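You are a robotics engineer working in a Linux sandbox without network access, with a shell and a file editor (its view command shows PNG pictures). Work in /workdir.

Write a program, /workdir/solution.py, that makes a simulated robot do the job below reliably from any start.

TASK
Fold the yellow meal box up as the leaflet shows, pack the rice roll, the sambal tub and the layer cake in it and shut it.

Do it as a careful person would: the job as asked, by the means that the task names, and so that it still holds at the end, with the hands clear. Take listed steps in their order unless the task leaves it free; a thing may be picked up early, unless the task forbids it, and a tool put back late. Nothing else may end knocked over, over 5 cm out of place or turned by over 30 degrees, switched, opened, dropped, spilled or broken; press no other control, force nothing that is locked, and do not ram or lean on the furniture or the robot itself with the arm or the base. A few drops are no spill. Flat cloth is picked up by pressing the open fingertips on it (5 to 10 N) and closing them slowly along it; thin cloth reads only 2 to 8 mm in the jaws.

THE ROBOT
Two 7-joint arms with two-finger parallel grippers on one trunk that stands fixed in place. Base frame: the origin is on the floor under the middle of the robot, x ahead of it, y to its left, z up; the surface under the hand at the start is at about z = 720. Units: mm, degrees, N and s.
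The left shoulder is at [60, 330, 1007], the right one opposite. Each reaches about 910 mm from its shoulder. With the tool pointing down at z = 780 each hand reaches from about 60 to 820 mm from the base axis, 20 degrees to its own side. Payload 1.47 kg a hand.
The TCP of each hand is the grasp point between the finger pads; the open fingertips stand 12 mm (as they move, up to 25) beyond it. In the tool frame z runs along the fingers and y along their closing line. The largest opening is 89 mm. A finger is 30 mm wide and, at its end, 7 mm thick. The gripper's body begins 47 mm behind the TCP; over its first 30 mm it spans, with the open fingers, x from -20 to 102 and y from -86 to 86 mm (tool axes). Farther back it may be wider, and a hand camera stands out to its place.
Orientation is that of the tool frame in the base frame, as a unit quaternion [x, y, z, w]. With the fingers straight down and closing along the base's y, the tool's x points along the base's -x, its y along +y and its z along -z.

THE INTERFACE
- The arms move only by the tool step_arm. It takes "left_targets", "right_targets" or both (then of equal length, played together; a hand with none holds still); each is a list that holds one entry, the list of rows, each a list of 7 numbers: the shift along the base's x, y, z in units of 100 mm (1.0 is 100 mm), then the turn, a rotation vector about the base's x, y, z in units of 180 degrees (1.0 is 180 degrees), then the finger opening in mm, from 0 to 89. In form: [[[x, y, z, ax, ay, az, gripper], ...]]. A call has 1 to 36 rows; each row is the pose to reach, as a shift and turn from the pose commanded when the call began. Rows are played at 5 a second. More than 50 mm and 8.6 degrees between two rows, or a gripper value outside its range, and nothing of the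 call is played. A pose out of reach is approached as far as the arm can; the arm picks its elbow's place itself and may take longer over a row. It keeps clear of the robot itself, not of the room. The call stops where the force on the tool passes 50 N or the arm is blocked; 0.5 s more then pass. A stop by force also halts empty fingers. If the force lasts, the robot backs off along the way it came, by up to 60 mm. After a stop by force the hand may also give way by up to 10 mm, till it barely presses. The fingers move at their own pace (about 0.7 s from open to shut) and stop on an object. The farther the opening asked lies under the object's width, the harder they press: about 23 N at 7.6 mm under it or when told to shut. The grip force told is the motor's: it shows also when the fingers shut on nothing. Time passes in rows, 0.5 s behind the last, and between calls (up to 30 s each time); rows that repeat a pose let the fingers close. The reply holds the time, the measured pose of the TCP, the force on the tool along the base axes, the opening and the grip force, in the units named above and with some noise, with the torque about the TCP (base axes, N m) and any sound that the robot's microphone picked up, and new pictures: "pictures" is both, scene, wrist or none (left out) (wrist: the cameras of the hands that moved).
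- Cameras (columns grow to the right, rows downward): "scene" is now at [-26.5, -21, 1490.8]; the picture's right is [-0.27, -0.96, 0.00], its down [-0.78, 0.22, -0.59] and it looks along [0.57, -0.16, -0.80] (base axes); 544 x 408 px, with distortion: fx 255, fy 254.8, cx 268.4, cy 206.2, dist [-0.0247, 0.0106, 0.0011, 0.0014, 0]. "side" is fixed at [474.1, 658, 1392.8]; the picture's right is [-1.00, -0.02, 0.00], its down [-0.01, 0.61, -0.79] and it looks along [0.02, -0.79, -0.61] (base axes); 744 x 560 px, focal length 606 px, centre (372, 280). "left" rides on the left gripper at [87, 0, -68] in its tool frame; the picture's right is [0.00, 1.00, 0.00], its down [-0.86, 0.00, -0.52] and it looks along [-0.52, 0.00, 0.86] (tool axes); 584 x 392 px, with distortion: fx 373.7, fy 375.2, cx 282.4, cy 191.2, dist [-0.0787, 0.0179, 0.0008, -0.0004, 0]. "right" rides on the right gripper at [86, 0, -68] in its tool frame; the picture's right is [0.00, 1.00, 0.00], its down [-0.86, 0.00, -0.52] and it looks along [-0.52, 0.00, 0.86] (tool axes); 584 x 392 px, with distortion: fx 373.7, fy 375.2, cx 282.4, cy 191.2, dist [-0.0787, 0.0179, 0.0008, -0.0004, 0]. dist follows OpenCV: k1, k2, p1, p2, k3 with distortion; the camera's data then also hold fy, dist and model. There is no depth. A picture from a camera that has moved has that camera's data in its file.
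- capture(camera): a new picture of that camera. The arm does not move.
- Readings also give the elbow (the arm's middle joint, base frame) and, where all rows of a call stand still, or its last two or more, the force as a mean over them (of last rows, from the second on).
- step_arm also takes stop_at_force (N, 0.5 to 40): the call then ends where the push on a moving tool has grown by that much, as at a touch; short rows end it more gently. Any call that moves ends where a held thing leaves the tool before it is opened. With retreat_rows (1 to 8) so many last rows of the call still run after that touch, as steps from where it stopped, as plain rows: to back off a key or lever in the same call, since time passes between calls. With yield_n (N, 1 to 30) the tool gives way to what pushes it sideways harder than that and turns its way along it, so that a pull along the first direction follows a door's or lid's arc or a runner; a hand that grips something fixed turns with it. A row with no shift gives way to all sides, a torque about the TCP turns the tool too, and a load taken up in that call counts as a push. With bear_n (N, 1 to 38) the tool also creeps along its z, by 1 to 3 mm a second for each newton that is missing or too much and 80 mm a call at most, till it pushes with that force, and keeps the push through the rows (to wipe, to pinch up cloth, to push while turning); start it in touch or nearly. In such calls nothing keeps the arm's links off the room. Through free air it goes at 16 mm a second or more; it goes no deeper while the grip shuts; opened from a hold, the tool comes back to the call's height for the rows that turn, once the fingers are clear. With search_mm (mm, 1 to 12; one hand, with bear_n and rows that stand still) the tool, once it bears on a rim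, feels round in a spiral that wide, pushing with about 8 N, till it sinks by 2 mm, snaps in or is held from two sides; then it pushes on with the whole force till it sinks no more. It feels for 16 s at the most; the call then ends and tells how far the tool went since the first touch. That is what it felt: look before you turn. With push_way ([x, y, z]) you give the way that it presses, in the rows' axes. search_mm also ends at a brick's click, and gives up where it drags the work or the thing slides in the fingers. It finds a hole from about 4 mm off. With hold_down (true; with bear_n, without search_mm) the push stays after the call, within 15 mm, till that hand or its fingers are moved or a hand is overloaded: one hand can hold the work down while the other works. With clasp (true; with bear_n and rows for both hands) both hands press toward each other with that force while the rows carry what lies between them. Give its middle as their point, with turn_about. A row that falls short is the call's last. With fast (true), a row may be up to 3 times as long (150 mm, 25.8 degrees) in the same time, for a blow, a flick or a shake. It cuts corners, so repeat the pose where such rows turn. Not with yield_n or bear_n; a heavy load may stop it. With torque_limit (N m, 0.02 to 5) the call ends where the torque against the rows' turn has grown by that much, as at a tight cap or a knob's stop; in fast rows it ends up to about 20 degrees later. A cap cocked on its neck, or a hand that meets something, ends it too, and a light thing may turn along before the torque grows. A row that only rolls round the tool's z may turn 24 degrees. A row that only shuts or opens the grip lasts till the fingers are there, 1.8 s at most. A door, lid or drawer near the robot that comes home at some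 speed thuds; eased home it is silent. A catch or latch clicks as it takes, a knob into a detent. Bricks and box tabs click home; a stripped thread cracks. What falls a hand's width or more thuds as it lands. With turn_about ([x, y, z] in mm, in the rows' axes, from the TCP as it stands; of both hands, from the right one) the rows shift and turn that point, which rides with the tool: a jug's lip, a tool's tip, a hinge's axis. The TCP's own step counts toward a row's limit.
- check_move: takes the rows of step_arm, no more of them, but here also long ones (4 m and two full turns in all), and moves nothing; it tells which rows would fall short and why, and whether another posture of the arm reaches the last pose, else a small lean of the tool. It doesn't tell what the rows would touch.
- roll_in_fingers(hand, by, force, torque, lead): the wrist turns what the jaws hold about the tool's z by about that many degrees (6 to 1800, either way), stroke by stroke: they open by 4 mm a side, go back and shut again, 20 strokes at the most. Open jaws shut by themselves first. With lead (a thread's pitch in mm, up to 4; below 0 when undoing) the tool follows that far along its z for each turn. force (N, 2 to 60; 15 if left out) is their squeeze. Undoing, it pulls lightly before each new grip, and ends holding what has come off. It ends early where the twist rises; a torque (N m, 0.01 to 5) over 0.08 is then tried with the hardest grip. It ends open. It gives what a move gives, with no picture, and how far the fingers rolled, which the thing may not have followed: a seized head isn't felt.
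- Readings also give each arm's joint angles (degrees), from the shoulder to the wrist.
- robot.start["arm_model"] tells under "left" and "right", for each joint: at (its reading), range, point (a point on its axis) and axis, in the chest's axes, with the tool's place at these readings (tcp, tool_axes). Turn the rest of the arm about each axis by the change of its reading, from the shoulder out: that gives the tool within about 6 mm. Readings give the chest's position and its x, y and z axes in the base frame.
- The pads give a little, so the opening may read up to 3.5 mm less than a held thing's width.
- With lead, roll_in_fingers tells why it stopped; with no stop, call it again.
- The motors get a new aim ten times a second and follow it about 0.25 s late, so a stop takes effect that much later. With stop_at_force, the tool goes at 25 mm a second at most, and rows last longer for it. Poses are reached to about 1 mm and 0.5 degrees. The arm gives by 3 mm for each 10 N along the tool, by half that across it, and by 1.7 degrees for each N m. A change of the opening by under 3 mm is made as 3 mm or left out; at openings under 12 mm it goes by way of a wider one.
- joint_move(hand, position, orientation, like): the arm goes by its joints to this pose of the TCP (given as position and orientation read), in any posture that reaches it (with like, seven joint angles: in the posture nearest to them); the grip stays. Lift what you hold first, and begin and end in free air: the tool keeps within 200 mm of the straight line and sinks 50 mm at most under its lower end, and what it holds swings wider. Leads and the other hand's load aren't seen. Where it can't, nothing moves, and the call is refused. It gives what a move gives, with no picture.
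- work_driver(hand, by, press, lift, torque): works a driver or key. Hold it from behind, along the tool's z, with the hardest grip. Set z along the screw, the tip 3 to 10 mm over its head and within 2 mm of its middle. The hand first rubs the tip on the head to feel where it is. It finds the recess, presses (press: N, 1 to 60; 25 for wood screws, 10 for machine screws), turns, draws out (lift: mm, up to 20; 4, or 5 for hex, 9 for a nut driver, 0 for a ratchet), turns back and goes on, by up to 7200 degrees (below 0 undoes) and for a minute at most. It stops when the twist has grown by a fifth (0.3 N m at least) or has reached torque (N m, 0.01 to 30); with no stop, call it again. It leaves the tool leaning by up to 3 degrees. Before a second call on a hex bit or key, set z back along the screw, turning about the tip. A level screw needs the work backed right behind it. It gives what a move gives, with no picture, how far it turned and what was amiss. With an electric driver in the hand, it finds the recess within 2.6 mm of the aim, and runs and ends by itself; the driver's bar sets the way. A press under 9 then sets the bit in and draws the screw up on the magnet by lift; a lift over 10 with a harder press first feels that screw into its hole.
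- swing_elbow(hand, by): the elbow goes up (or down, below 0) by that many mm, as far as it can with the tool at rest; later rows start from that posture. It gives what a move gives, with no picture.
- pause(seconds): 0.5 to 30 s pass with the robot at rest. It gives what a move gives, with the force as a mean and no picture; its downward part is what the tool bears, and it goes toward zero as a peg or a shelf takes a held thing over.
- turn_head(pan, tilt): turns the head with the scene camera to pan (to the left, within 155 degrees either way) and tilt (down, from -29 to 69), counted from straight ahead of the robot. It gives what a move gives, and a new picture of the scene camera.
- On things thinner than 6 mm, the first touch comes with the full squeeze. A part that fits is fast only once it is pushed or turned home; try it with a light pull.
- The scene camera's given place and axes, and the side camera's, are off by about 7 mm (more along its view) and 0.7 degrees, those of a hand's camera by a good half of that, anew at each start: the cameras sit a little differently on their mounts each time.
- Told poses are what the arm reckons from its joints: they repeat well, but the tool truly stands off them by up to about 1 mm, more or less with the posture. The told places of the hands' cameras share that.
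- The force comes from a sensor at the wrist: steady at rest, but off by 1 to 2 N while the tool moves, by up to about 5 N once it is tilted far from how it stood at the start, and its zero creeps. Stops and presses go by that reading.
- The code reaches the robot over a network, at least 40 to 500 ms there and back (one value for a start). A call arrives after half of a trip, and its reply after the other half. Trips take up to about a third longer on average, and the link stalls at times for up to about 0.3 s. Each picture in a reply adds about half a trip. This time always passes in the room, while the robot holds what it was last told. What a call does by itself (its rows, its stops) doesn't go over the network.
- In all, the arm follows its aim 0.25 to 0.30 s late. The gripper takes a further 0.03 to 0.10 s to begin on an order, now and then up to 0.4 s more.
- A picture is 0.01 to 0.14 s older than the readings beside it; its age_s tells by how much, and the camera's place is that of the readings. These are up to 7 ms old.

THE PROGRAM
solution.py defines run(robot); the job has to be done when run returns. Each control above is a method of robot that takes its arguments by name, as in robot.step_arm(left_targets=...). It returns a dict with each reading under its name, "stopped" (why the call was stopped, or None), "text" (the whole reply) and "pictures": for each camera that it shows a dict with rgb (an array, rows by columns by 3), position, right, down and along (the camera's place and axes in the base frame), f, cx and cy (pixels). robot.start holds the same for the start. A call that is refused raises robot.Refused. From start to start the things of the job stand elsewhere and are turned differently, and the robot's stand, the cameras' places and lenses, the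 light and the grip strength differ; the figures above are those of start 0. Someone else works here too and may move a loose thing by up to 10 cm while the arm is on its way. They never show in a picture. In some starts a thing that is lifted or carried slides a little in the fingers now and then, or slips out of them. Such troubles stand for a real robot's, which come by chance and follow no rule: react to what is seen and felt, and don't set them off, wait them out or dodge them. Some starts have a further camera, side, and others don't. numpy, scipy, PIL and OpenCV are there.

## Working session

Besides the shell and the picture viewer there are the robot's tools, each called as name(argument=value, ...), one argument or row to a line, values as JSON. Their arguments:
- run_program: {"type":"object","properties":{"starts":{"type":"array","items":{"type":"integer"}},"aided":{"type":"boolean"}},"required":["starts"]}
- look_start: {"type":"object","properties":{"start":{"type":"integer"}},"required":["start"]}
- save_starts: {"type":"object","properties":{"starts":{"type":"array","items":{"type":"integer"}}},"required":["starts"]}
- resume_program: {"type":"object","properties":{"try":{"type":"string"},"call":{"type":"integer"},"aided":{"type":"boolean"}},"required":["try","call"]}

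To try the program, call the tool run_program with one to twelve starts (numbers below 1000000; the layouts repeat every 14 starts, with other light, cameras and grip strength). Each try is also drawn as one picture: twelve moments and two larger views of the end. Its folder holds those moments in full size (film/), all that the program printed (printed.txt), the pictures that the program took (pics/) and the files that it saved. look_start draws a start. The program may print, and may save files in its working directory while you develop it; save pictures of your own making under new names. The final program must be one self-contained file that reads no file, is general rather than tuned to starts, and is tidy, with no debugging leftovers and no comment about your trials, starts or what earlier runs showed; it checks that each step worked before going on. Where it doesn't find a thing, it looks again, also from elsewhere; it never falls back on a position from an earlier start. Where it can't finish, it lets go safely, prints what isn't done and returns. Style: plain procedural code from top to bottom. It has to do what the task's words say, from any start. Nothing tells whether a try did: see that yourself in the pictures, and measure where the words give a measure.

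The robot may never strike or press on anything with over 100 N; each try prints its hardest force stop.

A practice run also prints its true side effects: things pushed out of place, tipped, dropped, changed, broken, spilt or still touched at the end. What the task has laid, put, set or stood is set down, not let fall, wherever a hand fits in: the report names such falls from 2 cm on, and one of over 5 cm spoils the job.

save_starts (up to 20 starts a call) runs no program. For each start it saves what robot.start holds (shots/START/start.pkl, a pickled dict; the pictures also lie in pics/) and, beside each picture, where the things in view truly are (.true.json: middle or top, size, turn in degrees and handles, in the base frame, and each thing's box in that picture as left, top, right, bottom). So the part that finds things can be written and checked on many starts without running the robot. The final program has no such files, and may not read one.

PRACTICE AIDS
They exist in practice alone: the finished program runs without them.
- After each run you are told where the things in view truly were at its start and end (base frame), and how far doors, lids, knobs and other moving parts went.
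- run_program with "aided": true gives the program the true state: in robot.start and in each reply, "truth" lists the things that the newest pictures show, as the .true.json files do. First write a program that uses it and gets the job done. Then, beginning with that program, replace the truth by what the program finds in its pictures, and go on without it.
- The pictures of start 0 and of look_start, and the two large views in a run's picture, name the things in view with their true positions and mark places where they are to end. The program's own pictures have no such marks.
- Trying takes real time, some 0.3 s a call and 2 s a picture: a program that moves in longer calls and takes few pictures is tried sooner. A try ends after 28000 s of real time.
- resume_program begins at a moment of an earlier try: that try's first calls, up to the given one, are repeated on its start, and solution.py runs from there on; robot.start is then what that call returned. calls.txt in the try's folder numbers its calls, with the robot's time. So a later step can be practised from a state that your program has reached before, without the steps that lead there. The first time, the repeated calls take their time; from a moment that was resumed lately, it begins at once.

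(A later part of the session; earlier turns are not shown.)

```bash
cd /workdir; cp -r src dev/src_v1; cut -c1-60 runs/065_start54/log.txt; grep -A22 "== raise the back" runs/065_start54/trace.txt | sed 's/Ls=.*I=[0-9]* //' | cut -c1-170;  grep -A20 "== crease the flap" runs/065_start54/trace.txt | sed 's/Ls=.*I=[0-9]* //' | cut -c1-170
```

```text
51 lay out the blank:  box=[-4, 2, 2],-0.4,0
71 ibrate the cameras:  box=[-2, 1, 2],-0.4,0
93 d up the left side: Ls=90 Lfe=-28 Lbe=-28 box=[-2, 2, 1],
113  up the right side: Ls=90 Rs=92 Lfe=-28 Rfe=-33 Lbe=-28 
141  in the front ears: Ls=87 Rs=92 Lfe=94 Rfe=92 Lbe=-28 Rb
170 d in the back ears: Ls=91 Rs=92 Lfe=94 Rfe=92 Lbe=92 Rbe
222 ock the front wall: Ls=91 Rs=91 Lfe=90 Rfe=90 Lbe=92 Rbe
242 draw the box over: Ls=91 Rs=91 Lfe=90 Rfe=90 Lbe=92 Rbe=
262 ease the left wing: Ls=91 Rs=91 Lfe=90 Rfe=90 Lbe=92 Rbe
284 ase the right wing: Ls=91 Rs=91 Lfe=90 Rfe=90 Lbe=92 Rbe
307 crease the flap: Ls=91 Rs=91 Lfe=90 Rfe=90 Lbe=92 Rbe=92
325 aise the back wall: Ls=91 Rs=91 Lfe=90 Rfe=90 Lbe=92 Rbe
349 pack the rice roll: Ls=91 Rs=91 Lfe=90 Rfe=90 Lbe=92 Rbe
372 ack the sambal tub: Ls=91 Rs=91 Lfe=90 Rfe=90 Lbe=92 Rbe
396 ack the layer cake: Ls=91 Rs=91 Lfe=90 Rfe=90 Lbe=92 Rbe
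434 shut the lid: Ls=91 Rs=91 Lfe=90 Rfe=90 Lbe=91 Rbe=91 F=
== raise the back wall
308 590s lift_hands<take_places l[121,265,128]F[0,0,0]g88/0 r[-1,219,13]F[0,1,-1]g0/17 Lw=94 Rw=97 Fl=54 box=[-1, 1, 2],-0.3,0  
309 592s lift_hands<take_places l[121,265,136]F[0,0,-1]g88/0 r[-1,219,127]F[0,0,-1]g0/17 Lw=94 Rw=97 Fl=54 box=[-1, 1, 2],-0.3,0  
310 594s take_places<hold_box l[115,288,137]F[0,0,0]g88/0 r[65,-52,127]F[0,1,-1]g0/17 Lw=94 Rw=97 Fl=54 box=[-1, 1, 2],-0.3,0  
311 602s travel<take_places l[112,287,168]F[0,0,0]g88/0 r[16,-74,128]F[0,0,0]g0/17 Lw=94 Rw=97 Fl=54 box=[-1, 1, 2],-0.3,0  
312 604s travel<take_places l[112,287,168]F[0,0,0]g88/0 r[13,-78,129]F[0,0,0]g0/16 Lw=94 Rw=97 Fl=54 box=[-1, 1, 2],-0.3,0  
313 606s take_places<hold_box l[126,236,169]F[0,0,-1]g88/0 r[0,-25,129]F[0,0,0]g0/16 Lw=94 Rw=97 Fl=54 box=[-1, 1, 2],-0.3,0  
315 609s travel<press l[126,236,168]F[0,1,0]g88/0 r[0,-26,9]F[0,0,0]g0/17 Lw=94 Rw=97 Fl=54 box=[0, 1, 2],-0.4,0  
316 611s press<hold_box l[126,236,169]F[0,1,0]g88/0 r[-1,-27,3]F[-4,-3,25]g0/15 Lw=94 Rw=97 Fl=54 box=[0, 1, 1],-0.4,0  
318 614s travel<raise_back_wall l[1,343,8]F[0,0,0]g0/17 r[-1,-27,3]F[-5,-3,25]g0/15 Lw=94 Rw=97 Fl=54 box=[0, 1, 1],-0.5,0  
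319 616s raise_back_wall<attempt l[0,294,8]F[0,2,-1]g0/17 r[-1,-27,3]F[-5,-3,25]g0/15 Lid=2 Lw=94 Rw=97 Fl=58 box=[0, 1, 1],-0.5,0  
320 621s raise_back_wall<attempt l[0,52,208]F[0,0,3]g0/18 r[-1,-27,3]F[-4,-3,25]g0/16 B=82 Lid=14 Lw=94 Rw=97 Fl=75 box=[0, 1, 1],-0.5,0  
321 626s pause<raise_back_wall l[0,52,208]F[0,1,3]g0/17 r[-1,-27,3]F[-4,-3,25]g0/15 B=83 Lid=14 Lw=94 Rw=97 Fl=75 box=[0, 1, 1],-0.5,0  
322 632s raise_back_wall<attempt l[1,375,58]F[0,0,0]g0/18 r[-1,-27,3]F[-4,-3,25]g0/15 B=30 Lid=14 Lw=94 Rw=97 Fl=54 box=[-1, 2, 1],-0.5,0  
323 635s travel<raise_back_wall l[126,190,200]F[0,0,0]g88/0 r[-1,-27,3]F[-4,-3,25]g0/15 B=30 Lid=14 Lw=94 Rw=97 Fl=54 box=[-1, 2, 1],-0.5,0  
324 644s pause<raise_back_wall l[126,190,199]F[0,0,0]g88/0 r[-1,-27,3]F[-3,-3,24]g0/15 B=30 Lid=14 Lw=94 Rw=97 Fl=54 box=[-1, 2, 1],-0.5,0  
== pack the rice roll
326 646s lift_hands<pack l[125,190,199]F[0,1,0]g88/0 r[-1,-26,11]F[0,0,0]g0/16 B=30 Lid=14 Lw=94 Rw=97 Fl=54 box=[-1, 1, 1],-0.3,0  
327 648s lift_hands<pack l[125,190,202]F[0,0,0]g88/0 r[-1,-25,189]F[0,0,0]g0/17 B=30 Lw=94 Rw=97 Fl=54 box=[-1, 1, 1],-0.3,0  
328 652s travel<pack l[1,220,229]F[0,1,-1]g88/0 r[-1,-25,189]F[0,0,0]g0/17 B=30 Lw=94 Rw=97 Fl=54 box=[-1, 1, 1],-0.3,0  
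329 658s travel<find_food l[1,220,229]F[0,1,0]g88/0 r[79,-175,275]F[0,0,0]g88/0 B=30 Lw=94 Rw=97 Fl=54 box=[-1, 1, 1],-0.3,0  
331 661s travel<come_over l[1,220,229]F[0,0,-1]g88/0 r[96,-516,102]F[0,0,0]g48/0 B=30 Lw=94 Rw=97 Fl=54 box=[-1, 1, 1],-0.3,0  
333 663s travel<come_over l[1,220,229]F[0,0,0]g88/0 r[98,-517,70]F[0,0,0]g62/0 B=30 Lw=94 Rw=97 Fl=54 box=[-1, 1, 1],-0.3,0  
== crease the flap
285 543s lift_hands<take_places l[121,224,129]F[0,0,0]g89/0 r[-30,226,13]F[0,1,0]g0/17 Lw=94 Rw=97 box=[0, 1, 2],-0.2,0  
286 545s lift_hands<take_places l[121,224,137]F[0,0,0]g89/0 r[-29,226,126]F[1,1,0]g0/17 Lw=94 Rw=97 box=[0, 1, 2],-0.2,0  
287 548s take_places<hold_box l[94,338,137]F[0,0,0]g89/0 r[27,-6,127]F[0,0,0]g0/17 Lw=94 Rw=97 box=[0, 1, 2],-0.2,0  
288 550s travel<take_places l[102,341,129]F[0,0,0]g89/0 r[18,-21,128]F[0,0,0]g0/17 Lw=94 Rw=97 box=[0, 1, 2],-0.2,0  
289 551s keep_elbow_up<travel l[102,341,129]F[0,0,0]g89/0 r[18,-21,128]F[0,0,0]g0/17 Lw=94 Rw=97 box=[0, 1, 2],-0.2,0 right hand out of reach, approached as far as the ar
290 552s take_places<hold_box l[121,265,129]F[0,0,0]g89/0 r[-1,55,128]F[0,0,0]g0/17 Lw=94 Rw=97 box=[0, 1, 2],-0.2,0  
292 556s travel<press l[121,265,129]F[0,0,0]g89/0 r[-1,219,11]F[0,1,-1]g0/16 Lw=94 Rw=97 box=[0, 0, 2],-0.3,0  
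293 557s keep_elbow_up<travel l[121,265,129]F[0,0,0]g89/0 r[0,219,12]F[0,1,-1]g0/17 Lw=94 Rw=97 box=[0, 0, 2],-0.3,0 right hand out of reach, approached as far as the arm
294 559s press<hold_box l[120,264,130]F[0,0,0]g89/0 r[-1,217,3]F[-2,-4,30]g0/16 Lw=94 Rw=97 box=[0, 1, 2],-0.3,0  
296 564s travel<crack l[0,351,7]F[1,0,0]g0/17 r[-1,217,3]F[-3,-5,30]g0/16 Lw=94 Rw=97 box=[0, 1, 2],-0.3,0  
297 565s keep_elbow_up<travel l[0,351,7]F[0,0,0]g0/17 r[-1,217,3]F[-2,-4,30]g0/16 Lw=94 Rw=97 box=[0, 1, 2],-0.3,0 left hand out of reach, approached as far as the arm ca
298 566s crack<fold_up l[-1,344,-2]F[0,0,0]g0/17 r[-1,217,3]F[-2,-4,30]g0/17 Lw=94 Rw=97 box=[0, 1, 2],-0.3,0  
299 568s crack<fold_up l[0,343,-2]F[0,18,0]g0/15 r[-1,217,3]F[-2,-10,30]g0/17 Lw=94 Rw=97 Fl=1 box=[0, 1, 2],-0.3,0  
300 570s crack<fold_up l[0,335,25]F[-1,16,6]g0/15 r[-1,217,3]F[-1,-10,30]g0/17 Lw=94 Rw=97 Fl=34 box=[0, 1, 2],-0.3,0  
301 571s crack<fold_up l[0,352,3]F[0,0,0]g0/18 r[-1,217,3]F[-2,-4,30]g0/16 Lw=94 Rw=97 Fl=13 box=[0, 1, 2],-0.3,0  
302 575s bend<fold_up l[2,306,30]F[0,4,1]g0/15 r[-1,217,3]F[-2,-4,30]g0/16 Lw=94 Rw=97 Fl=77 box=[0, 1, 2],-0.3,0  
303 578s bend<fold_up l[0,290,40]F[0,3,0]g0/15 r[-1,217,3]F[-2,-4,30]g0/17 Lw=94 Rw=97 Fl=97 box=[0, 1, 2],-0.3,0  
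304 581s pause<bend l[0,290,40]F[0,3,0]g0/15 r[-1,217,3]F[-2,-4,30]g0/17 Lw=94 Rw=97 Fl=97 box=[0, 1, 2],-0.3,0  
305 584s bend<fold_up l[0,348,69]F[0,0,0]g0/17 r[-1,217,3]F[-2,-4,30]g0/17 Lw=94 Rw=97 Fl=54 box=[0, 1, 2],-0.3,0  
306 588s travel<fold_up l[121,264,129]F[1,0,0]g88/0 r[-1,217,3]F[-2,-4,30]g0/17 Lw=94 Rw=97 Fl=54 box=[0, 1, 2],-0.3,0  
```

```bash
cd /workdir; ls; cmp solution.py dev/final_v1.py && echo same; wc -l src/*.py
```

```text
dev
mk.sh
pics
runs
shots
solution.py
src
start0
same
  300 src/a_motion.py
  245 src/b1_box.py
   87 src/b2_look.py
   68 src/b3_food.py
  570 src/c_steps.py
   51 src/d_aid.py
 1321 total
```

```bash
cd /workdir; cat src/c_steps.py
```

```text
# ---------------------------------------------------------------- folding

WORK_YAW = -14


def work_place():
    """Where both hands reach all round the box: first round its base, then, farther right, round its lid."""
    return vec(503, min(45, STATE['first y'] + 235) - 105 * STATE['locked'], BOX['origin'][2])


def astray(slack=1.0):
    return np.linalg.norm(work_place() - BOX['origin']) > 10 * slack or abs(WORK_YAW - BOX['yaw']) > 2.5 * slack


def drag_spots():
    """Two places on the blank's middle line, as far apart as they can be while they stay well on the table."""
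    def safe(along):
        places = (origin[:2] + along * vec(-sin(yaw), cos(yaw))
                  for origin, yaw in ((BOX['origin'], BOX['yaw']), (work_place(), WORK_YAW)))
        return all(410 < x < 690 and y < STATE['first y'] + 380 for x, y in places)

    return {'left': next(filter(safe, (300, 250, 215, 185, 150)), 105),
            'right': next(filter(safe, (-170, -105, -50)), -20)}


def slide_blank():
    """Slide the blank to its work place with two fingertips, which also tell the table's height."""
    def tips(height):
        return {hand: tip_pose((0, spots[hand], height), down(yaw - BOX['yaw']))
                for hand, yaw in zip(HANDS, (255, 75))}

    def pressed():
        return {hand: pushing(hand, pose, (0, 0, -10)) for hand, pose in tips(CARD).items()}

    for _ in range(10):
        spots = drag_spots()
        take_places(**tips(HOVER + 40))
        if look('right', 'left') > 25:
            continue
        if STATE['touched'] and not astray():
            return
        if not STATE['touched']:
            go('right', tips(25)['right'])
            if not go('right', tips(-20)['right'], mm=5, stop_at_force=4):
                raise Trouble('the fingers feel no table under the blank')
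            BOX['origin'][2] += tip_height('right') - CARD
        origin, yaw = BOX['origin'].copy(), BOX['yaw']
        shift, spin = work_place() - origin, (WORK_YAW - yaw + 180) % 360 - 180
        go_both(*([pose] for pose in tips(12).values()))
        go_both(*([pose] * 2 for pose in pressed().values()), mm=5)
        origin[2] += np.mean([tip_height(hand) for hand in HANDS]) - CARD
        STATE['touched'] = True
        paths = {hand: [] for hand in HANDS}
        # The fingertips creep a little on the card, so they go a little farther than it has to.
        for share in np.linspace(0, 1.1, int(max(np.linalg.norm(shift) / 15, abs(spin) / 4)) + 3):
            BOX.update(origin=origin + shift * share, yaw=yaw + spin * share)
            for hand, pose in pressed().items():
                paths[hand].append(pose)
        play(paths, stop_at_force=25)
        BOX.update(origin=origin + shift, yaw=yaw + spin)
        go_both(*([raised(AIM[hand], 25)] for hand in HANDS))
    raise Trouble('the blank does not come to its place')


def draw_box():
    """Draw the box to its work place by its locked front wall."""
    def wall(opening):
        return tip_pose((0, -73, 38), down(180), opening)

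    for _ in range(6):
        take_places(hover(0, 200, 270, 89, 210), hover(70, -55, 180))
        if look('right', 'left') > 25:
            continue
        if not astray():
            return
        go('right', *[raised(wall(36), 70)] * 4)
        if go('right', wall(36), mm=20, stop_at_force=5):
            raise Trouble('the fingers do not get round the front wall')
        go('right', wall(6))
        BOX.update(origin=work_place(), yaw=WORK_YAW)
        go('right', wall(6), wall(6), mm=15)
        go('right', wall(36))
    raise Trouble('the box does not come along')


def keep_in_place():
    if astray(2.2):
        (draw_box if STATE['locked'] else slide_blank)()


def lay_out_blank():
    find_box()
    STATE.setdefault('first y', BOX['origin'][1])
    slide_blank()


def calibrate_cameras():
    """See the flat blank from several sides with each hand's camera, to learn how the cameras sit."""
    views = []
    keep_in_place()
    for left, right in (((0, 290, 270, 89, 170), (0, -150, 90, 89, 170)),
                        ((110, 230, 180, 89, 130), (-130, -90, 360, 89, 120)),
                        ((-130, 200, 0, 89, 190), (120, -70, 180, 89, 190))):
        take_places(hover(*left), hover(*right))
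        views += [take(hand) for hand in HANDS]
    guess = locate(views, {})
    believe(guess)
    MOUNT.update({key: guess[key] for key in MOUNT})
    STATE['calibrated'] = True


def hold_box(hand, look_pose, point, yaw, force, lean=0, panels=()):
    """Hold the box down with the other hand, and see from the working hand how it and some panels stand."""
    other = HANDS[hand == 'left']
    for _ in range(5):
        keep_in_place()
        take_places(**{hand: hover(*look_pose), other: hover(point[0], point[1] - 320 * sin(lean), yaw, 0)})
        if look(hand, moved={name: BOX['angles'][name] for name in panels}) > 25 or astray(2.2):
            continue
        press(other, (*point, CARD), yaw, force, lean)
        if look(hand) < 8:
            return
    raise Trouble('the box does not lie still')


def edge_pose(name, along, height, lean=0):
    """The narrow side of the fingers faces a panel's free edge, at a place measured from its hinge."""
    hinge, outward = PANELS[name]['hinge'], PANELS[name]['outward']
    rotation = turn(np.cross(UP, outward), lean) @ down(heading(-outward))
    return tip_pose((*(hinge + outward * along)[:2], height), rotation, x=NARROW)


def crack(hand, name, length, squeeze, angle, lift, seconds=0):
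    """Press against the edge of a flat panel and carry it up by friction, so that it stays ajar."""
    outward, holder = PANELS[name]['outward'], STATE['holder'][0]

    def edge(along, height, force):
        return pushing(hand, edge_pose(name, along, height), force, NARROW)

    def raised_edge(by):
        radial, normal = outward * cos(by) + UP * sin(by), UP * cos(by) - outward * sin(by)
        return edge(length * cos(by) + 1.5 * sin(by), floor + length * sin(by) + 1.5 * (1 - cos(by)),
                    normal * lift * min(1, by / 12) - radial * squeeze)

    def push():
        return (reading(hand, 'ft_force') - free) @ box_axes() @ outward

    travel(**{hand: edge_pose(name, length + 8, 8)})
    free = reading(hand, 'ft_force')
    go(hand, *[edge(length + 6, 0, -UP * 3)] * 2, edge(length + 1, 0, -UP * 3), mm=4)
    floor = max(0, tip_height(hand))
    forces = (2, squeeze / 2, squeeze, squeeze)
    play({hand: [edge(length, floor, -outward * force - UP * 2) for force in forces],
          holder: [holding(outward * force * 0.45) for force in forces]})
    # The arm gives about 1 mm for 2 N, so the push tells where the edge truly is.
    length += np.clip((push() - squeeze) / 2, -3, 1)
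    go(hand, *map(raised_edge, [*np.linspace(0, angle, 6), *[angle] * (seconds * 5)]))
    felt, top = push(), length * sin(angle)
    play({hand: [raised_edge(angle * 0.7), edge_pose(name, length - 3, top * 0.4),
                 edge_pose(name, length + 6, top * 0.3), edge_pose(name, length + 8, 3)],
          holder: [holding(outward * force * 0.45) for force in (squeeze, squeeze / 2, 0, 0)]})
    if felt < squeeze / 5:
        raise Trouble(f'the {name} slid off the fingers')


def bend(hand, name, length, angle, radius, seconds):
    """Push a panel that stands ajar up and over to an angle, hold it there and let it spring back."""
    outward = PANELS[name]['outward']

    def arc(by):
        pose = edge_pose(name, radius * cos(by) + 1.5 * sin(by), 1.5 + radius * sin(by) - 1.5 * cos(by),
                         np.clip((by - 90) / 2, 0, 15))
        return pushing(hand, pose, (UP * cos(by) - outward * sin(by)) * np.interp(by, (135, 150), (4, 9)), NARROW)

    way = [edge_pose(name, length + 8, 2), edge_pose(name, length + 1, 2)]
    for by, force, drop in ((10, 4, 10), (16, 7, 11), (23, 8, 11), (30, 8, 11), (40, 7, 12), (50, 5, 15),
                            (62, 4, 19), (75, 4, 21)):
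        pose = edge_pose(name, length * cos(by) + 1.5 * sin(by), max(2, 1.5 + length * sin(by) - drop))
        way.append(pushing(hand, pose, UP - outward * force, NARROW))
    go(hand, *way, mm=6)
    go(hand, *map(arc, np.linspace(min(90, angle - 10), angle, 9)), mm=8)
    pause(seconds)
    clear = 15 if angle > 120 else 45
    go(hand, *map(arc, np.arange(angle, 89, -15)), edge_pose(name, clear, radius),
       edge_pose(name, clear + 10, radius + 30), mm=15)


def fold_up(name, hand, look_pose, holder, angle, seconds, least):
    """Crease a flat panel until it stands at the least angle by itself.

    holder is the other hand's spot, yaw and lean; the panel is first held at the angle for so many seconds.
    """
    length, ears = PANELS[name]['length'], [ear for ear in PANELS if PANELS[ear]['parent'] == name]
    for _ in range(4):
        hold_box(hand, look_pose, holder[:2], holder[2], 28, holder[3], [name, *ears])
        if BOX['angles'][name] < 6:
            crack(hand, name, length, 16, 30, 4)
        else:
            travel(**{hand: edge_pose(name, length + 8, 8)})
        bend(hand, name, length, angle, length * 0.79, seconds)
        travel(**{hand: hover(*look_pose)})
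        look(hand, moved={name: least + 3, **dict.fromkeys(ears, -30)})
        if BOX['angles'][name] >= least:
            return
        angle = min(angle + np.clip((least + 2 - BOX['angles'][name]) / 0.6, 3, 8), 165)
    raise Trouble(f'the {name} springs back')


def fold_ear(hand, name, yaw, squeeze):
    """Push an ear round with the fingers, then close the jaws over the ear and its side."""
    side, end = np.sign(PANELS[name]['hinge'][:2])

    def pad(inward, beyond, opening=68, height=22, rotation=down(yaw)):
        """The inner finger's pad, at a place measured from the ear's crease."""
        return tip_pose((side * (91.5 - inward), end * (73.3 + beyond), height), rotation, opening,
                        y=-side * np.sign(rotation[0, 1]) * opening / 2)

    # A push high up would tip the side over, and the ear's tip would dig into the card below it.
    # So the shut fingers begin with their narrow side, leaning to meet the ear at its very foot.
    first = [pad(inward, beyond, 0, 7, down(180, -lean * end)) for inward, beyond, lean in
             ((-67, 38, 0), (-22, 40, 0), (-12, 46, 12), (4, 44, 12), (15, 37, 12), (24, 27, 12))]
    travel(**{hand: first[0]})
    if go(hand, *first, pad(34, 27, 0), pad(35, 26, 16), pad(37, 25, 34), pad(39, 24, 51), *[pad(42, 22)] * 2,
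          pad(42, 0), pad(36, -14), pad(30, -20, 52), mm=8, stop_at_force=12):
        go(hand, (AIM[hand][0] + UP * 70, AIM[hand][1], min(reading(hand, 'grip_width'), 68)), mm=15)
        raise Trouble(f'the {name} jams')
    for opening, beyond in ((33, -20), (squeeze, -25)):
        go(hand, *[pad(opening - 2, beyond, opening)] * 2)
    pause(5)
    # On the way out the outer finger sets the side upright again.
    go(hand, *[pad(43 + squeeze / 2, -25, 89)] * 4, *[pad(90.5, -25, 89, 40)] * 3, pad(83, -25, 89, 42), mm=8)
    go(hand, pad(83, -25, 89, 95), mm=20)


def fold_ears(end):
    """Fold in both ears at the front or at the back, each until it stands square by itself."""
    hand, yaw, sign = ('right', 90, -1) if end == 'front' else ('left', 270, 1)
    look_pose, ears = (0, sign * 150, yaw), [f'right {end} ear', f'left {end} ear']
    hold = hand, look_pose, (0, -sign * 103), 360 - yaw, 15
    hold_box(*hold, panels=ears)
    for name in ears:
        for squeeze in (21, 17, 14):
            if BOX['angles'][name] < 88:
                fold_ear(hand, name, yaw, squeeze)
                travel(**{hand: hover(*look_pose)})
                if look(hand, moved={name: 91}) > 12:
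                    hold_box(*hold)
        if BOX['angles'][name] < 84:
            raise Trouble(f'the {name} springs back')


def lock_front():
    """Raise the front wall, roll the inner wall over the ears and work its tabs into their slots."""
    hand = 'right'

    def pad(y, height, lean, opening, behind=0):
        """The leading finger's pad, or its back, at a place; the other finger follows on the outside."""
        return tip_pose((0, y, height), down(180, lean), opening, y=-opening / 2 - behind)

    def pinch(y, height, lean, opening):
        go(hand, *[(*pad(y, height, lean, opening)[:2], 0)] * 3, mm=6)

    hold_box(hand, (0, -175, 90), (0, 70), 270, 20, lean=-6)
    if BOX['angles']['front wall'] < 6:
        crack(hand, 'front wall', 120, 10, 35, 2.3, seconds=2)
    travel(right=pad(-215, 10, 30, 0, FINGER))
    go(hand, pad(-195, 10, 30, 0, FINGER),
       *[pad(-76.5 - 103 * cos(by) - 1.5 * sin(by), 1.5 + 103 * sin(by), 30, 0, FINGER)
         for by in (8, 15, 22, 30, 40, 50, 60, 70, 80)], mm=12)
    go(hand, *[pad(-92, 104, 25, 54, FINGER)] * 2, pad(-78, 106, 25, 54, FINGER), mm=12)
    go(hand, *[pad(-74 + 46 * sin(by), 63 + 44 * cos(by), 25 - by / 9, 54, FINGER) for by in range(15, 91, 15)], mm=8)
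    pause(4)
    for opening, height, lean in ((54, 62, 18), (53, 51, 18), (49, 40, 16), (40, 27, 12), (32, 20, 6), (26, 16, 0)):
        go(hand, *[pad(-78.5 + opening * cos(lean), height, lean, opening)] * 3, mm=6)
    for opening, height, lean in ((23, 16, 0), (20, 17, 3), (18, 18, 6), (15, 19, 8), (10, 17, 0)):
        pinch(opening - 78.5, height, lean, opening)
    # Rocking the pinch lifts the tabs off the base and then pushes the wall's foot over the slots.
    for _ in range(4):
        for opening, height, lean in ((11, 17, -2), (11, 17, -4), (12, 17, -6),
                                      (13, 17, -8), (11, 16, -2), (10, 14, 0)):
            pinch(-68.5, height, lean, opening)
        if STATE['clicks'] >= 2:
            break
        for opening, height, lean in ((11, 18, 4), (12, 19, 8), (10, 17, 0)):
            pinch(opening - 78.5, height, lean, opening)
    go(hand, *[pad(-53, 20, 0, 40)] * 3, pad(-53, 100, 0, 40), mm=20)
    BOX['angles'].update(dict.fromkeys(('front wall', 'wall top', 'inner wall'), 90))
    if STATE['clicks'] < 2:
        raise Trouble('the tabs did not click into their slots')
    take_places(hover(0, 120, 270), hover(0, -120, 90))
    look('left', 'right')
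    press(hand, (0, -73, 61), 90, 25)
    pause(5)
    STATE['locked'] = True


def under_lid(angle, radius, offset, lean):
    """The back of the left fingertips on a circle round the back wall's crease."""
    point = (0, 76.5 + radius * cos(angle) - offset * sin(angle), 1.5 + radius * sin(angle) + offset * cos(angle))
    return tip_pose(point, down(180, -lean), y=FINGER)


def raise_back_wall():
    """Lift the lid under its flap until the back wall stands, and let it sink back to stand open."""
    hold_box('left', (125, 235, 180, 89, 170), (0, -25), 90, 20, panels=['back wall'])
    travel(height=200, left=under_lid(0, 260, 11, 38))
    go('left', under_lid(0, 211, 11, 38), mm=12)
    go('left', *[under_lid(by, 211, 11, 38) for by in range(3, 98, 4)], mm=15)
    pause(4)
    go('left', *[under_lid(by, 211, 11, 38) for by in range(85, 24, -10)], under_lid(12, 235, 0, 45),
       under_lid(12, 300, 0, 45), mm=20)
    travel(height=220, left=hover(125, 190, 180, 89, 200))
    pause(8)
    look('left', moved={'back wall': 25, 'lid': 0})
    if BOX['angles']['back wall'] < 17:
        raise Trouble('the back wall falls flat again')


# ---------------------------------------------------------------- packing and shutting

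def look_into_box():
    """See the box and what lies in it from above."""
    travel(height=HOVER + 20, right=hover(0, -15, 90, 89, 190))
    view = take('right')
    believe(locate([view], {}))
    return foods_in(view)


def find_food(name):
    """Look for a food beside the box, then in it, then from other sides."""
    level = BOX['origin'][2] + 290
    for pose in ((vec(540, -250, level), down(270), 89), None, hover(110, -130, 180, 89, 220),
                 (vec(600, -330, level), down(220), 89), (vec(450, -330, level), down(320), 89)):
        if pose:
            travel(height=200, right=pose)
        found = foods_in(take('right')) if pose else look_into_box()
        if name in found:
            return
    raise Trouble(f'the {name} is nowhere to be seen')


def room_for_fingers(name, yaw, opening):
    """The least gap between the fingers, set round a food, and the box's walls or the other foods."""
    things = [rim_places((np.zeros(3),), panel_frames(belief()))[0]]
    for other, (place, turned) in SEEN.items():
        if other != name:
            grid = [(x * FOODS[other]['length'], y * FOODS[other]['width'], 25)
                    for x in np.linspace(-0.5, 0.5, 9) for y in (-0.5, 0, 0.5)]
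            things.append(place + grid @ turn(UP, turned).T)
    x, y, z = ((np.concatenate(things) - SEEN[name][0]) @ turn(UP, yaw)).T
    return np.maximum(abs(x) - 15, abs(y) - opening / 2 - FINGER - 0.33 * z)[z > 10].min()


def grasp_of(name, blind):
    """The pose that takes a food across its width, with room for the fingers and the camera off the wall.

    blind lists the tool's rotations in which the food did not show; others are preferred.
    """
    food, (place, turned) = FOODS[name], SEEN[name]
    yaws = np.arange(60, 330, 15) if food['length'] == food['width'] else turned % 180 + vec(0, 180)

    def merit(choice):
        yaw, opening = choice
        camera_off_wall = place[1] > -330 or 135 <= yaw <= 315
        glare = sum(down(yaw)[:, 0] @ rotation[:, 0] > cos(50) for rotation in blind)
        room = min(room_for_fingers(name, yaw, opening), 10)
        return room + min(room, 0) * 3 + opening / 2 + 50 * camera_off_wall - 8 * glare - abs(yaw - 100) / 100

    choices = [(yaw, food['width'] + spare) for yaw in yaws for spare in (10, 16, 24) if yaw > 40]
    yaw, opening = max(choices, key=merit)
    if room_for_fingers(name, yaw, opening) < -4:
        raise Trouble(f'the fingers have no room round the {name}')
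    return place + UP * (food['height'] + 1 + finger_reach(food['width'] - food['squeeze'])), down(yaw), opening


def come_over(name):
    """Come down to just over a food, seeing on the way that it is still there; gives the pose that takes it."""
    blind, hidden = [], False
    for _ in range(8):
        grasp, before = grasp_of(name, blind), SEEN[name][0]
        back = grasp[1][:, 0] * (0, -35, 45)[len(blind) % 3]
        travel(height=HOVER + 20, right=(grasp[0] + UP * 95 + back, *grasp[1:]))
        if name not in foods_in(take('right')):
            blind.append(grasp[1])
        elif np.linalg.norm(SEEN[name][0] - before) < 12:
            grasp, before = grasp_of(name, blind), SEEN[name][0]
            travel(right=raised(grasp, 60))
            go('right', raised(grasp, 35))
            # From so low, glare or a wall of the box may hide it, which a second look from above tells.
            shows = name in foods_in(take('right'))
            if np.linalg.norm(SEEN[name][0] - before) < 6 and (shows or hidden):
                return grasp
            hidden = not shows
    raise Trouble(f'the {name} does not show from near by')


def pick_up(name):
    """Close on a food gently and no farther than it needs, and lift it a little."""
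    food, grasp = FOODS[name], come_over(name)
    if go('right', grasp, mm=10, stop_at_force=4) and AIM['right'][0][2] > grasp[0][2] + 12:
        raise Trouble(f'the fingers met something over the {name}')
    for spare in (5, 0.5, -food['squeeze']):
        grip('right', food['width'] + spare)
    first = reading('right', 'grip_force')
    pause(0.5)
    if max(first, reading('right', 'grip_force')) < 0.6:
        raise Slipped('the fingers missed it')
    STATE['carrying'] = name
    go('right', raised(AIM['right'], 20), mm=5)


def put_in(name):
    """Carry a food low over the table, lift it over the front wall and set it down on the base."""
    food, opening = FOODS[name], AIM['right'][2]

    def carried(y, foot):
        return tip_pose((food['place'][0], y, foot + food['height']), down(90), opening)

    level = food['height'] + finger_reach(opening)
    if ((AIM['right'][0] - BOX['origin']) @ box_axes())[1] < -225:
        travel(height=level + 42, right=carried(-225, 42))
    look('left', moved={'back wall': BOX['angles']['back wall']})
    goal = carried(food['place'][1], CARD + 0.5)
    travel(height=level + 76, right=raised(goal, 15))
    go('right', goal, mm=4)
    STATE['carrying'] = None
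    grip('right', food['width'] + 8)
    go('right', raised(AIM['right'], 80), mm=15)


def lies_packed(name):
    x, y, _ = (SEEN[name][0] - BOX['origin']) @ box_axes()
    askew = 0 if name == 'sambal tub' else abs((SEEN[name][1] - BOX['yaw']) % 180 - 90)
    return np.hypot(x - FOODS[name]['place'][0], y - FOODS[name]['place'][1]) < 10 and askew < 15


def pack(name):
    """Bring a food to its place in the box, picking it up again wherever it gets to."""
    lift_hands()
    travel(left=hover(0, 220, 270, 89, 230))
    find_food(name)
    for _ in range(6):
        if lies_packed(name):
            return
        try:
            pick_up(name)
            put_in(name)
        except Slipped as why:
            print(f'Taking the {name}: {why}')
            STATE['carrying'] = None
            grip('right', FOODS[name]['width'] + 10)
        if name not in look_into_box():
            find_food(name)
    raise Trouble(f'the {name} does not stay in its place')


def shut_lid():
    """Swing the lid over with the left hand, tuck its flap in with the right and press it home."""
    def on_lid(angle, along, opening):
        point = (0, 76.5 - along * sin(angle) + 1.5 * cos(angle), 59.6 + along * cos(angle) + 1.5 * sin(angle))
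        return tip_pose(point, down(180, -38), opening, y=opening / 2 + FINGER)

    def astride(lean, forward=0, downward=0):
        """One finger behind the back wall, the other on the lid."""
        return pushing('left', tip_pose((0, 78, 50), down(180, -lean), 89, y=-44.5), (0, -forward, -downward))

    def ahead(y, height, lean=0, force=0):
        return pushing('right', tip_pose((0, y, height), down(90, lean), x=NARROW), (0, force, 0), NARROW)

    for _ in range(3):
        keep_in_place()
        take_places(hover(0, 280, 180, 0, 230), hover(0, -60, 90, 89, 170))
        if look('right') < 25 and not astray(2.2):
            break
    travel(height=220, left=under_lid(12, 300, 0, 55), right=ahead(-88, 30, 30))
    go_both([under_lid(14, 230, 0, 55), under_lid(16, 180, 0, 55)], [ahead(-78.5, 30, 30)], mm=20)
    go('left', *[under_lid(by, 180, 0, np.interp(by, (40, 80), (55, 38))) for by in range(20, 101, 5)], mm=15)
    for angle, along, opening in ((20, 110, 30), (30, 100, 60), (40, 92, 89), (48, 88, 89), (56, 85, 89)):
        go('left', on_lid(angle, along, opening), mm=8)
    go('left', astride(31), mm=5)
    # Unless it is pressed home, the lid will from now on spring back to stand upright.
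    BOX['angles'].update({'back wall': 49, 'lid': 41, 'lid flap': 87})
    go('right', ahead(-115, 40, 15), ahead(-118, 95), ahead(-100, 95))
    # The fingers sink along with the flap's edge, which would jam if it had to slide on them.
    for angle, force in ((115, 2), (123, 4), (133, 4), (143, 4), (153, 3), (163, 3), (169, 3)):
        edge_y, edge_z = -50.9 - 51 * sin(angle), 124.5 + 51 * cos(angle)
        go_both([astride(31, force)], [ahead(edge_y, max(66, edge_z - 12), force=force)], mm=3)
    for lean, y in ((28, -62), (25, -63), (22, -65)):
        go_both([astride(lean, 3, 3)], [ahead(y, 66, force=3)], mm=2)
    go_both([astride(21, 2, 3)], [ahead(-90, 68), ahead(-115, 80, 10), ahead(-100, 30, 30), ahead(-78.5, 30, 30)])
    go('left', *[astride(lean, 2, 4) for lean in np.linspace(20, 6, 10)])
    pause(6)
    go_both([raised(astride(6), 25)], [ahead(-95, 35, 30)], mm=5)
    take_places(hover(0, 260, 270, 89, 230), hover(0, -50, 90, 89, 190))
    pause(3)
    view = take('right')
    if len(foods_in(view)) > 1:
        raise Trouble('the lid springs open')
    BOX['angles']['back wall'] = 88
    believe(locate([view], {'lid': 92}))
    if BOX['angles']['lid'] < 86:
        raise Trouble('the lid stands ajar')


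STEPS = (
    ('lay out the blank', lay_out_blank),
    ('calibrate the cameras', calibrate_cameras),
    ('fold up the left side', fold_up, 'left side', 'left', (-140, 0, 0), (55, 0, 180, 0), 154, 7, 88),
    ('fold up the right side', fold_up, 'right side', 'right', (140, 0, 180), (-50, 0, 0, 0), 154, 7, 88),
    ('fold in the front ears', fold_ears, 'front'),
    ('fold in the back ears', fold_ears, 'back'),
    ('fold and lock the front wall', lock_front),
    ('draw the box over', draw_box),
    # The lid's wings and flap are creased while the lid still lies on the table, which backs the folds.
    ('crease the left wing', fold_up, 'left lid wing', 'left', (-120, 224, 0), (35, 222, 180, 30), 158, 5, 90),
    ('crease the right wing', fold_up, 'right lid wing', 'left', (120, 224, 180), (-30, 222, 360, 30), 158, 5, 90),
    ('crease the flap', fold_up, 'lid flap', 'left', (120, 265, 180), (0, 215, 360, 30), 92, 3, 42),
    ('raise the back wall', raise_back_wall),
    ('pack the rice roll', pack, 'rice roll'),
    ('pack the sambal tub', pack, 'sambal tub'),
    ('pack the layer cake', pack, 'layer cake'),
    ('shut the lid', shut_lid),
)


def let_go():
    """Set down what is carried, open the fingers on what they hold, and take both hands up."""
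    try:
        if name := STATE['carrying']:
            STATE['carrying'] = None
            go('right', raised(AIM['right'], CARD + FOODS[name]['height'] - tip_height('right')), stop_at_force=2)
        if 2 < reading('right', 'grip_width') < 75:
            grip('right', reading('right', 'grip_width') + 10)
        lift_hands()
    except (Trouble, STATE['robot'].Refused) as why:
        print('The hands could not be taken clear:', why)


def attempt(what, step, *arguments):
    """Try a step up to three times, finding the box anew after a failure; tells whether it worked."""
    for again in range(3):
        try:
            if again:
                find_box()
            step(*arguments)
            return True
        except (Trouble, STATE['robot'].Refused) as why:
            print(f'Trying to {what}: {why}')
            let_go()
    return False


def begin(robot):
    """Take up the hands' poses; the box's place stays a blank until it has been seen."""
    STATE.update(robot=robot, reply=robot.start, clicks=0, holder=None, carrying=None,
                 touched=False, calibrated=False, locked=False)
    BOX.update(origin=vec(520, 0, 720), yaw=0.0, angles=dict.fromkeys(PANELS, 0.0))
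    for hand in HANDS:
        AIM[hand] = (*measured(hand), min(89.0, float(reading(hand, 'grip_width'))))
        keep_elbow_up(hand)


def run(robot):
    begin(robot)
    for number, step in enumerate(STEPS):
        if not attempt(*step):
            print('Not done:', ', '.join(what for what, *_ in STEPS[number:]))
            return
    print('The box is folded, packed and shut.')
```

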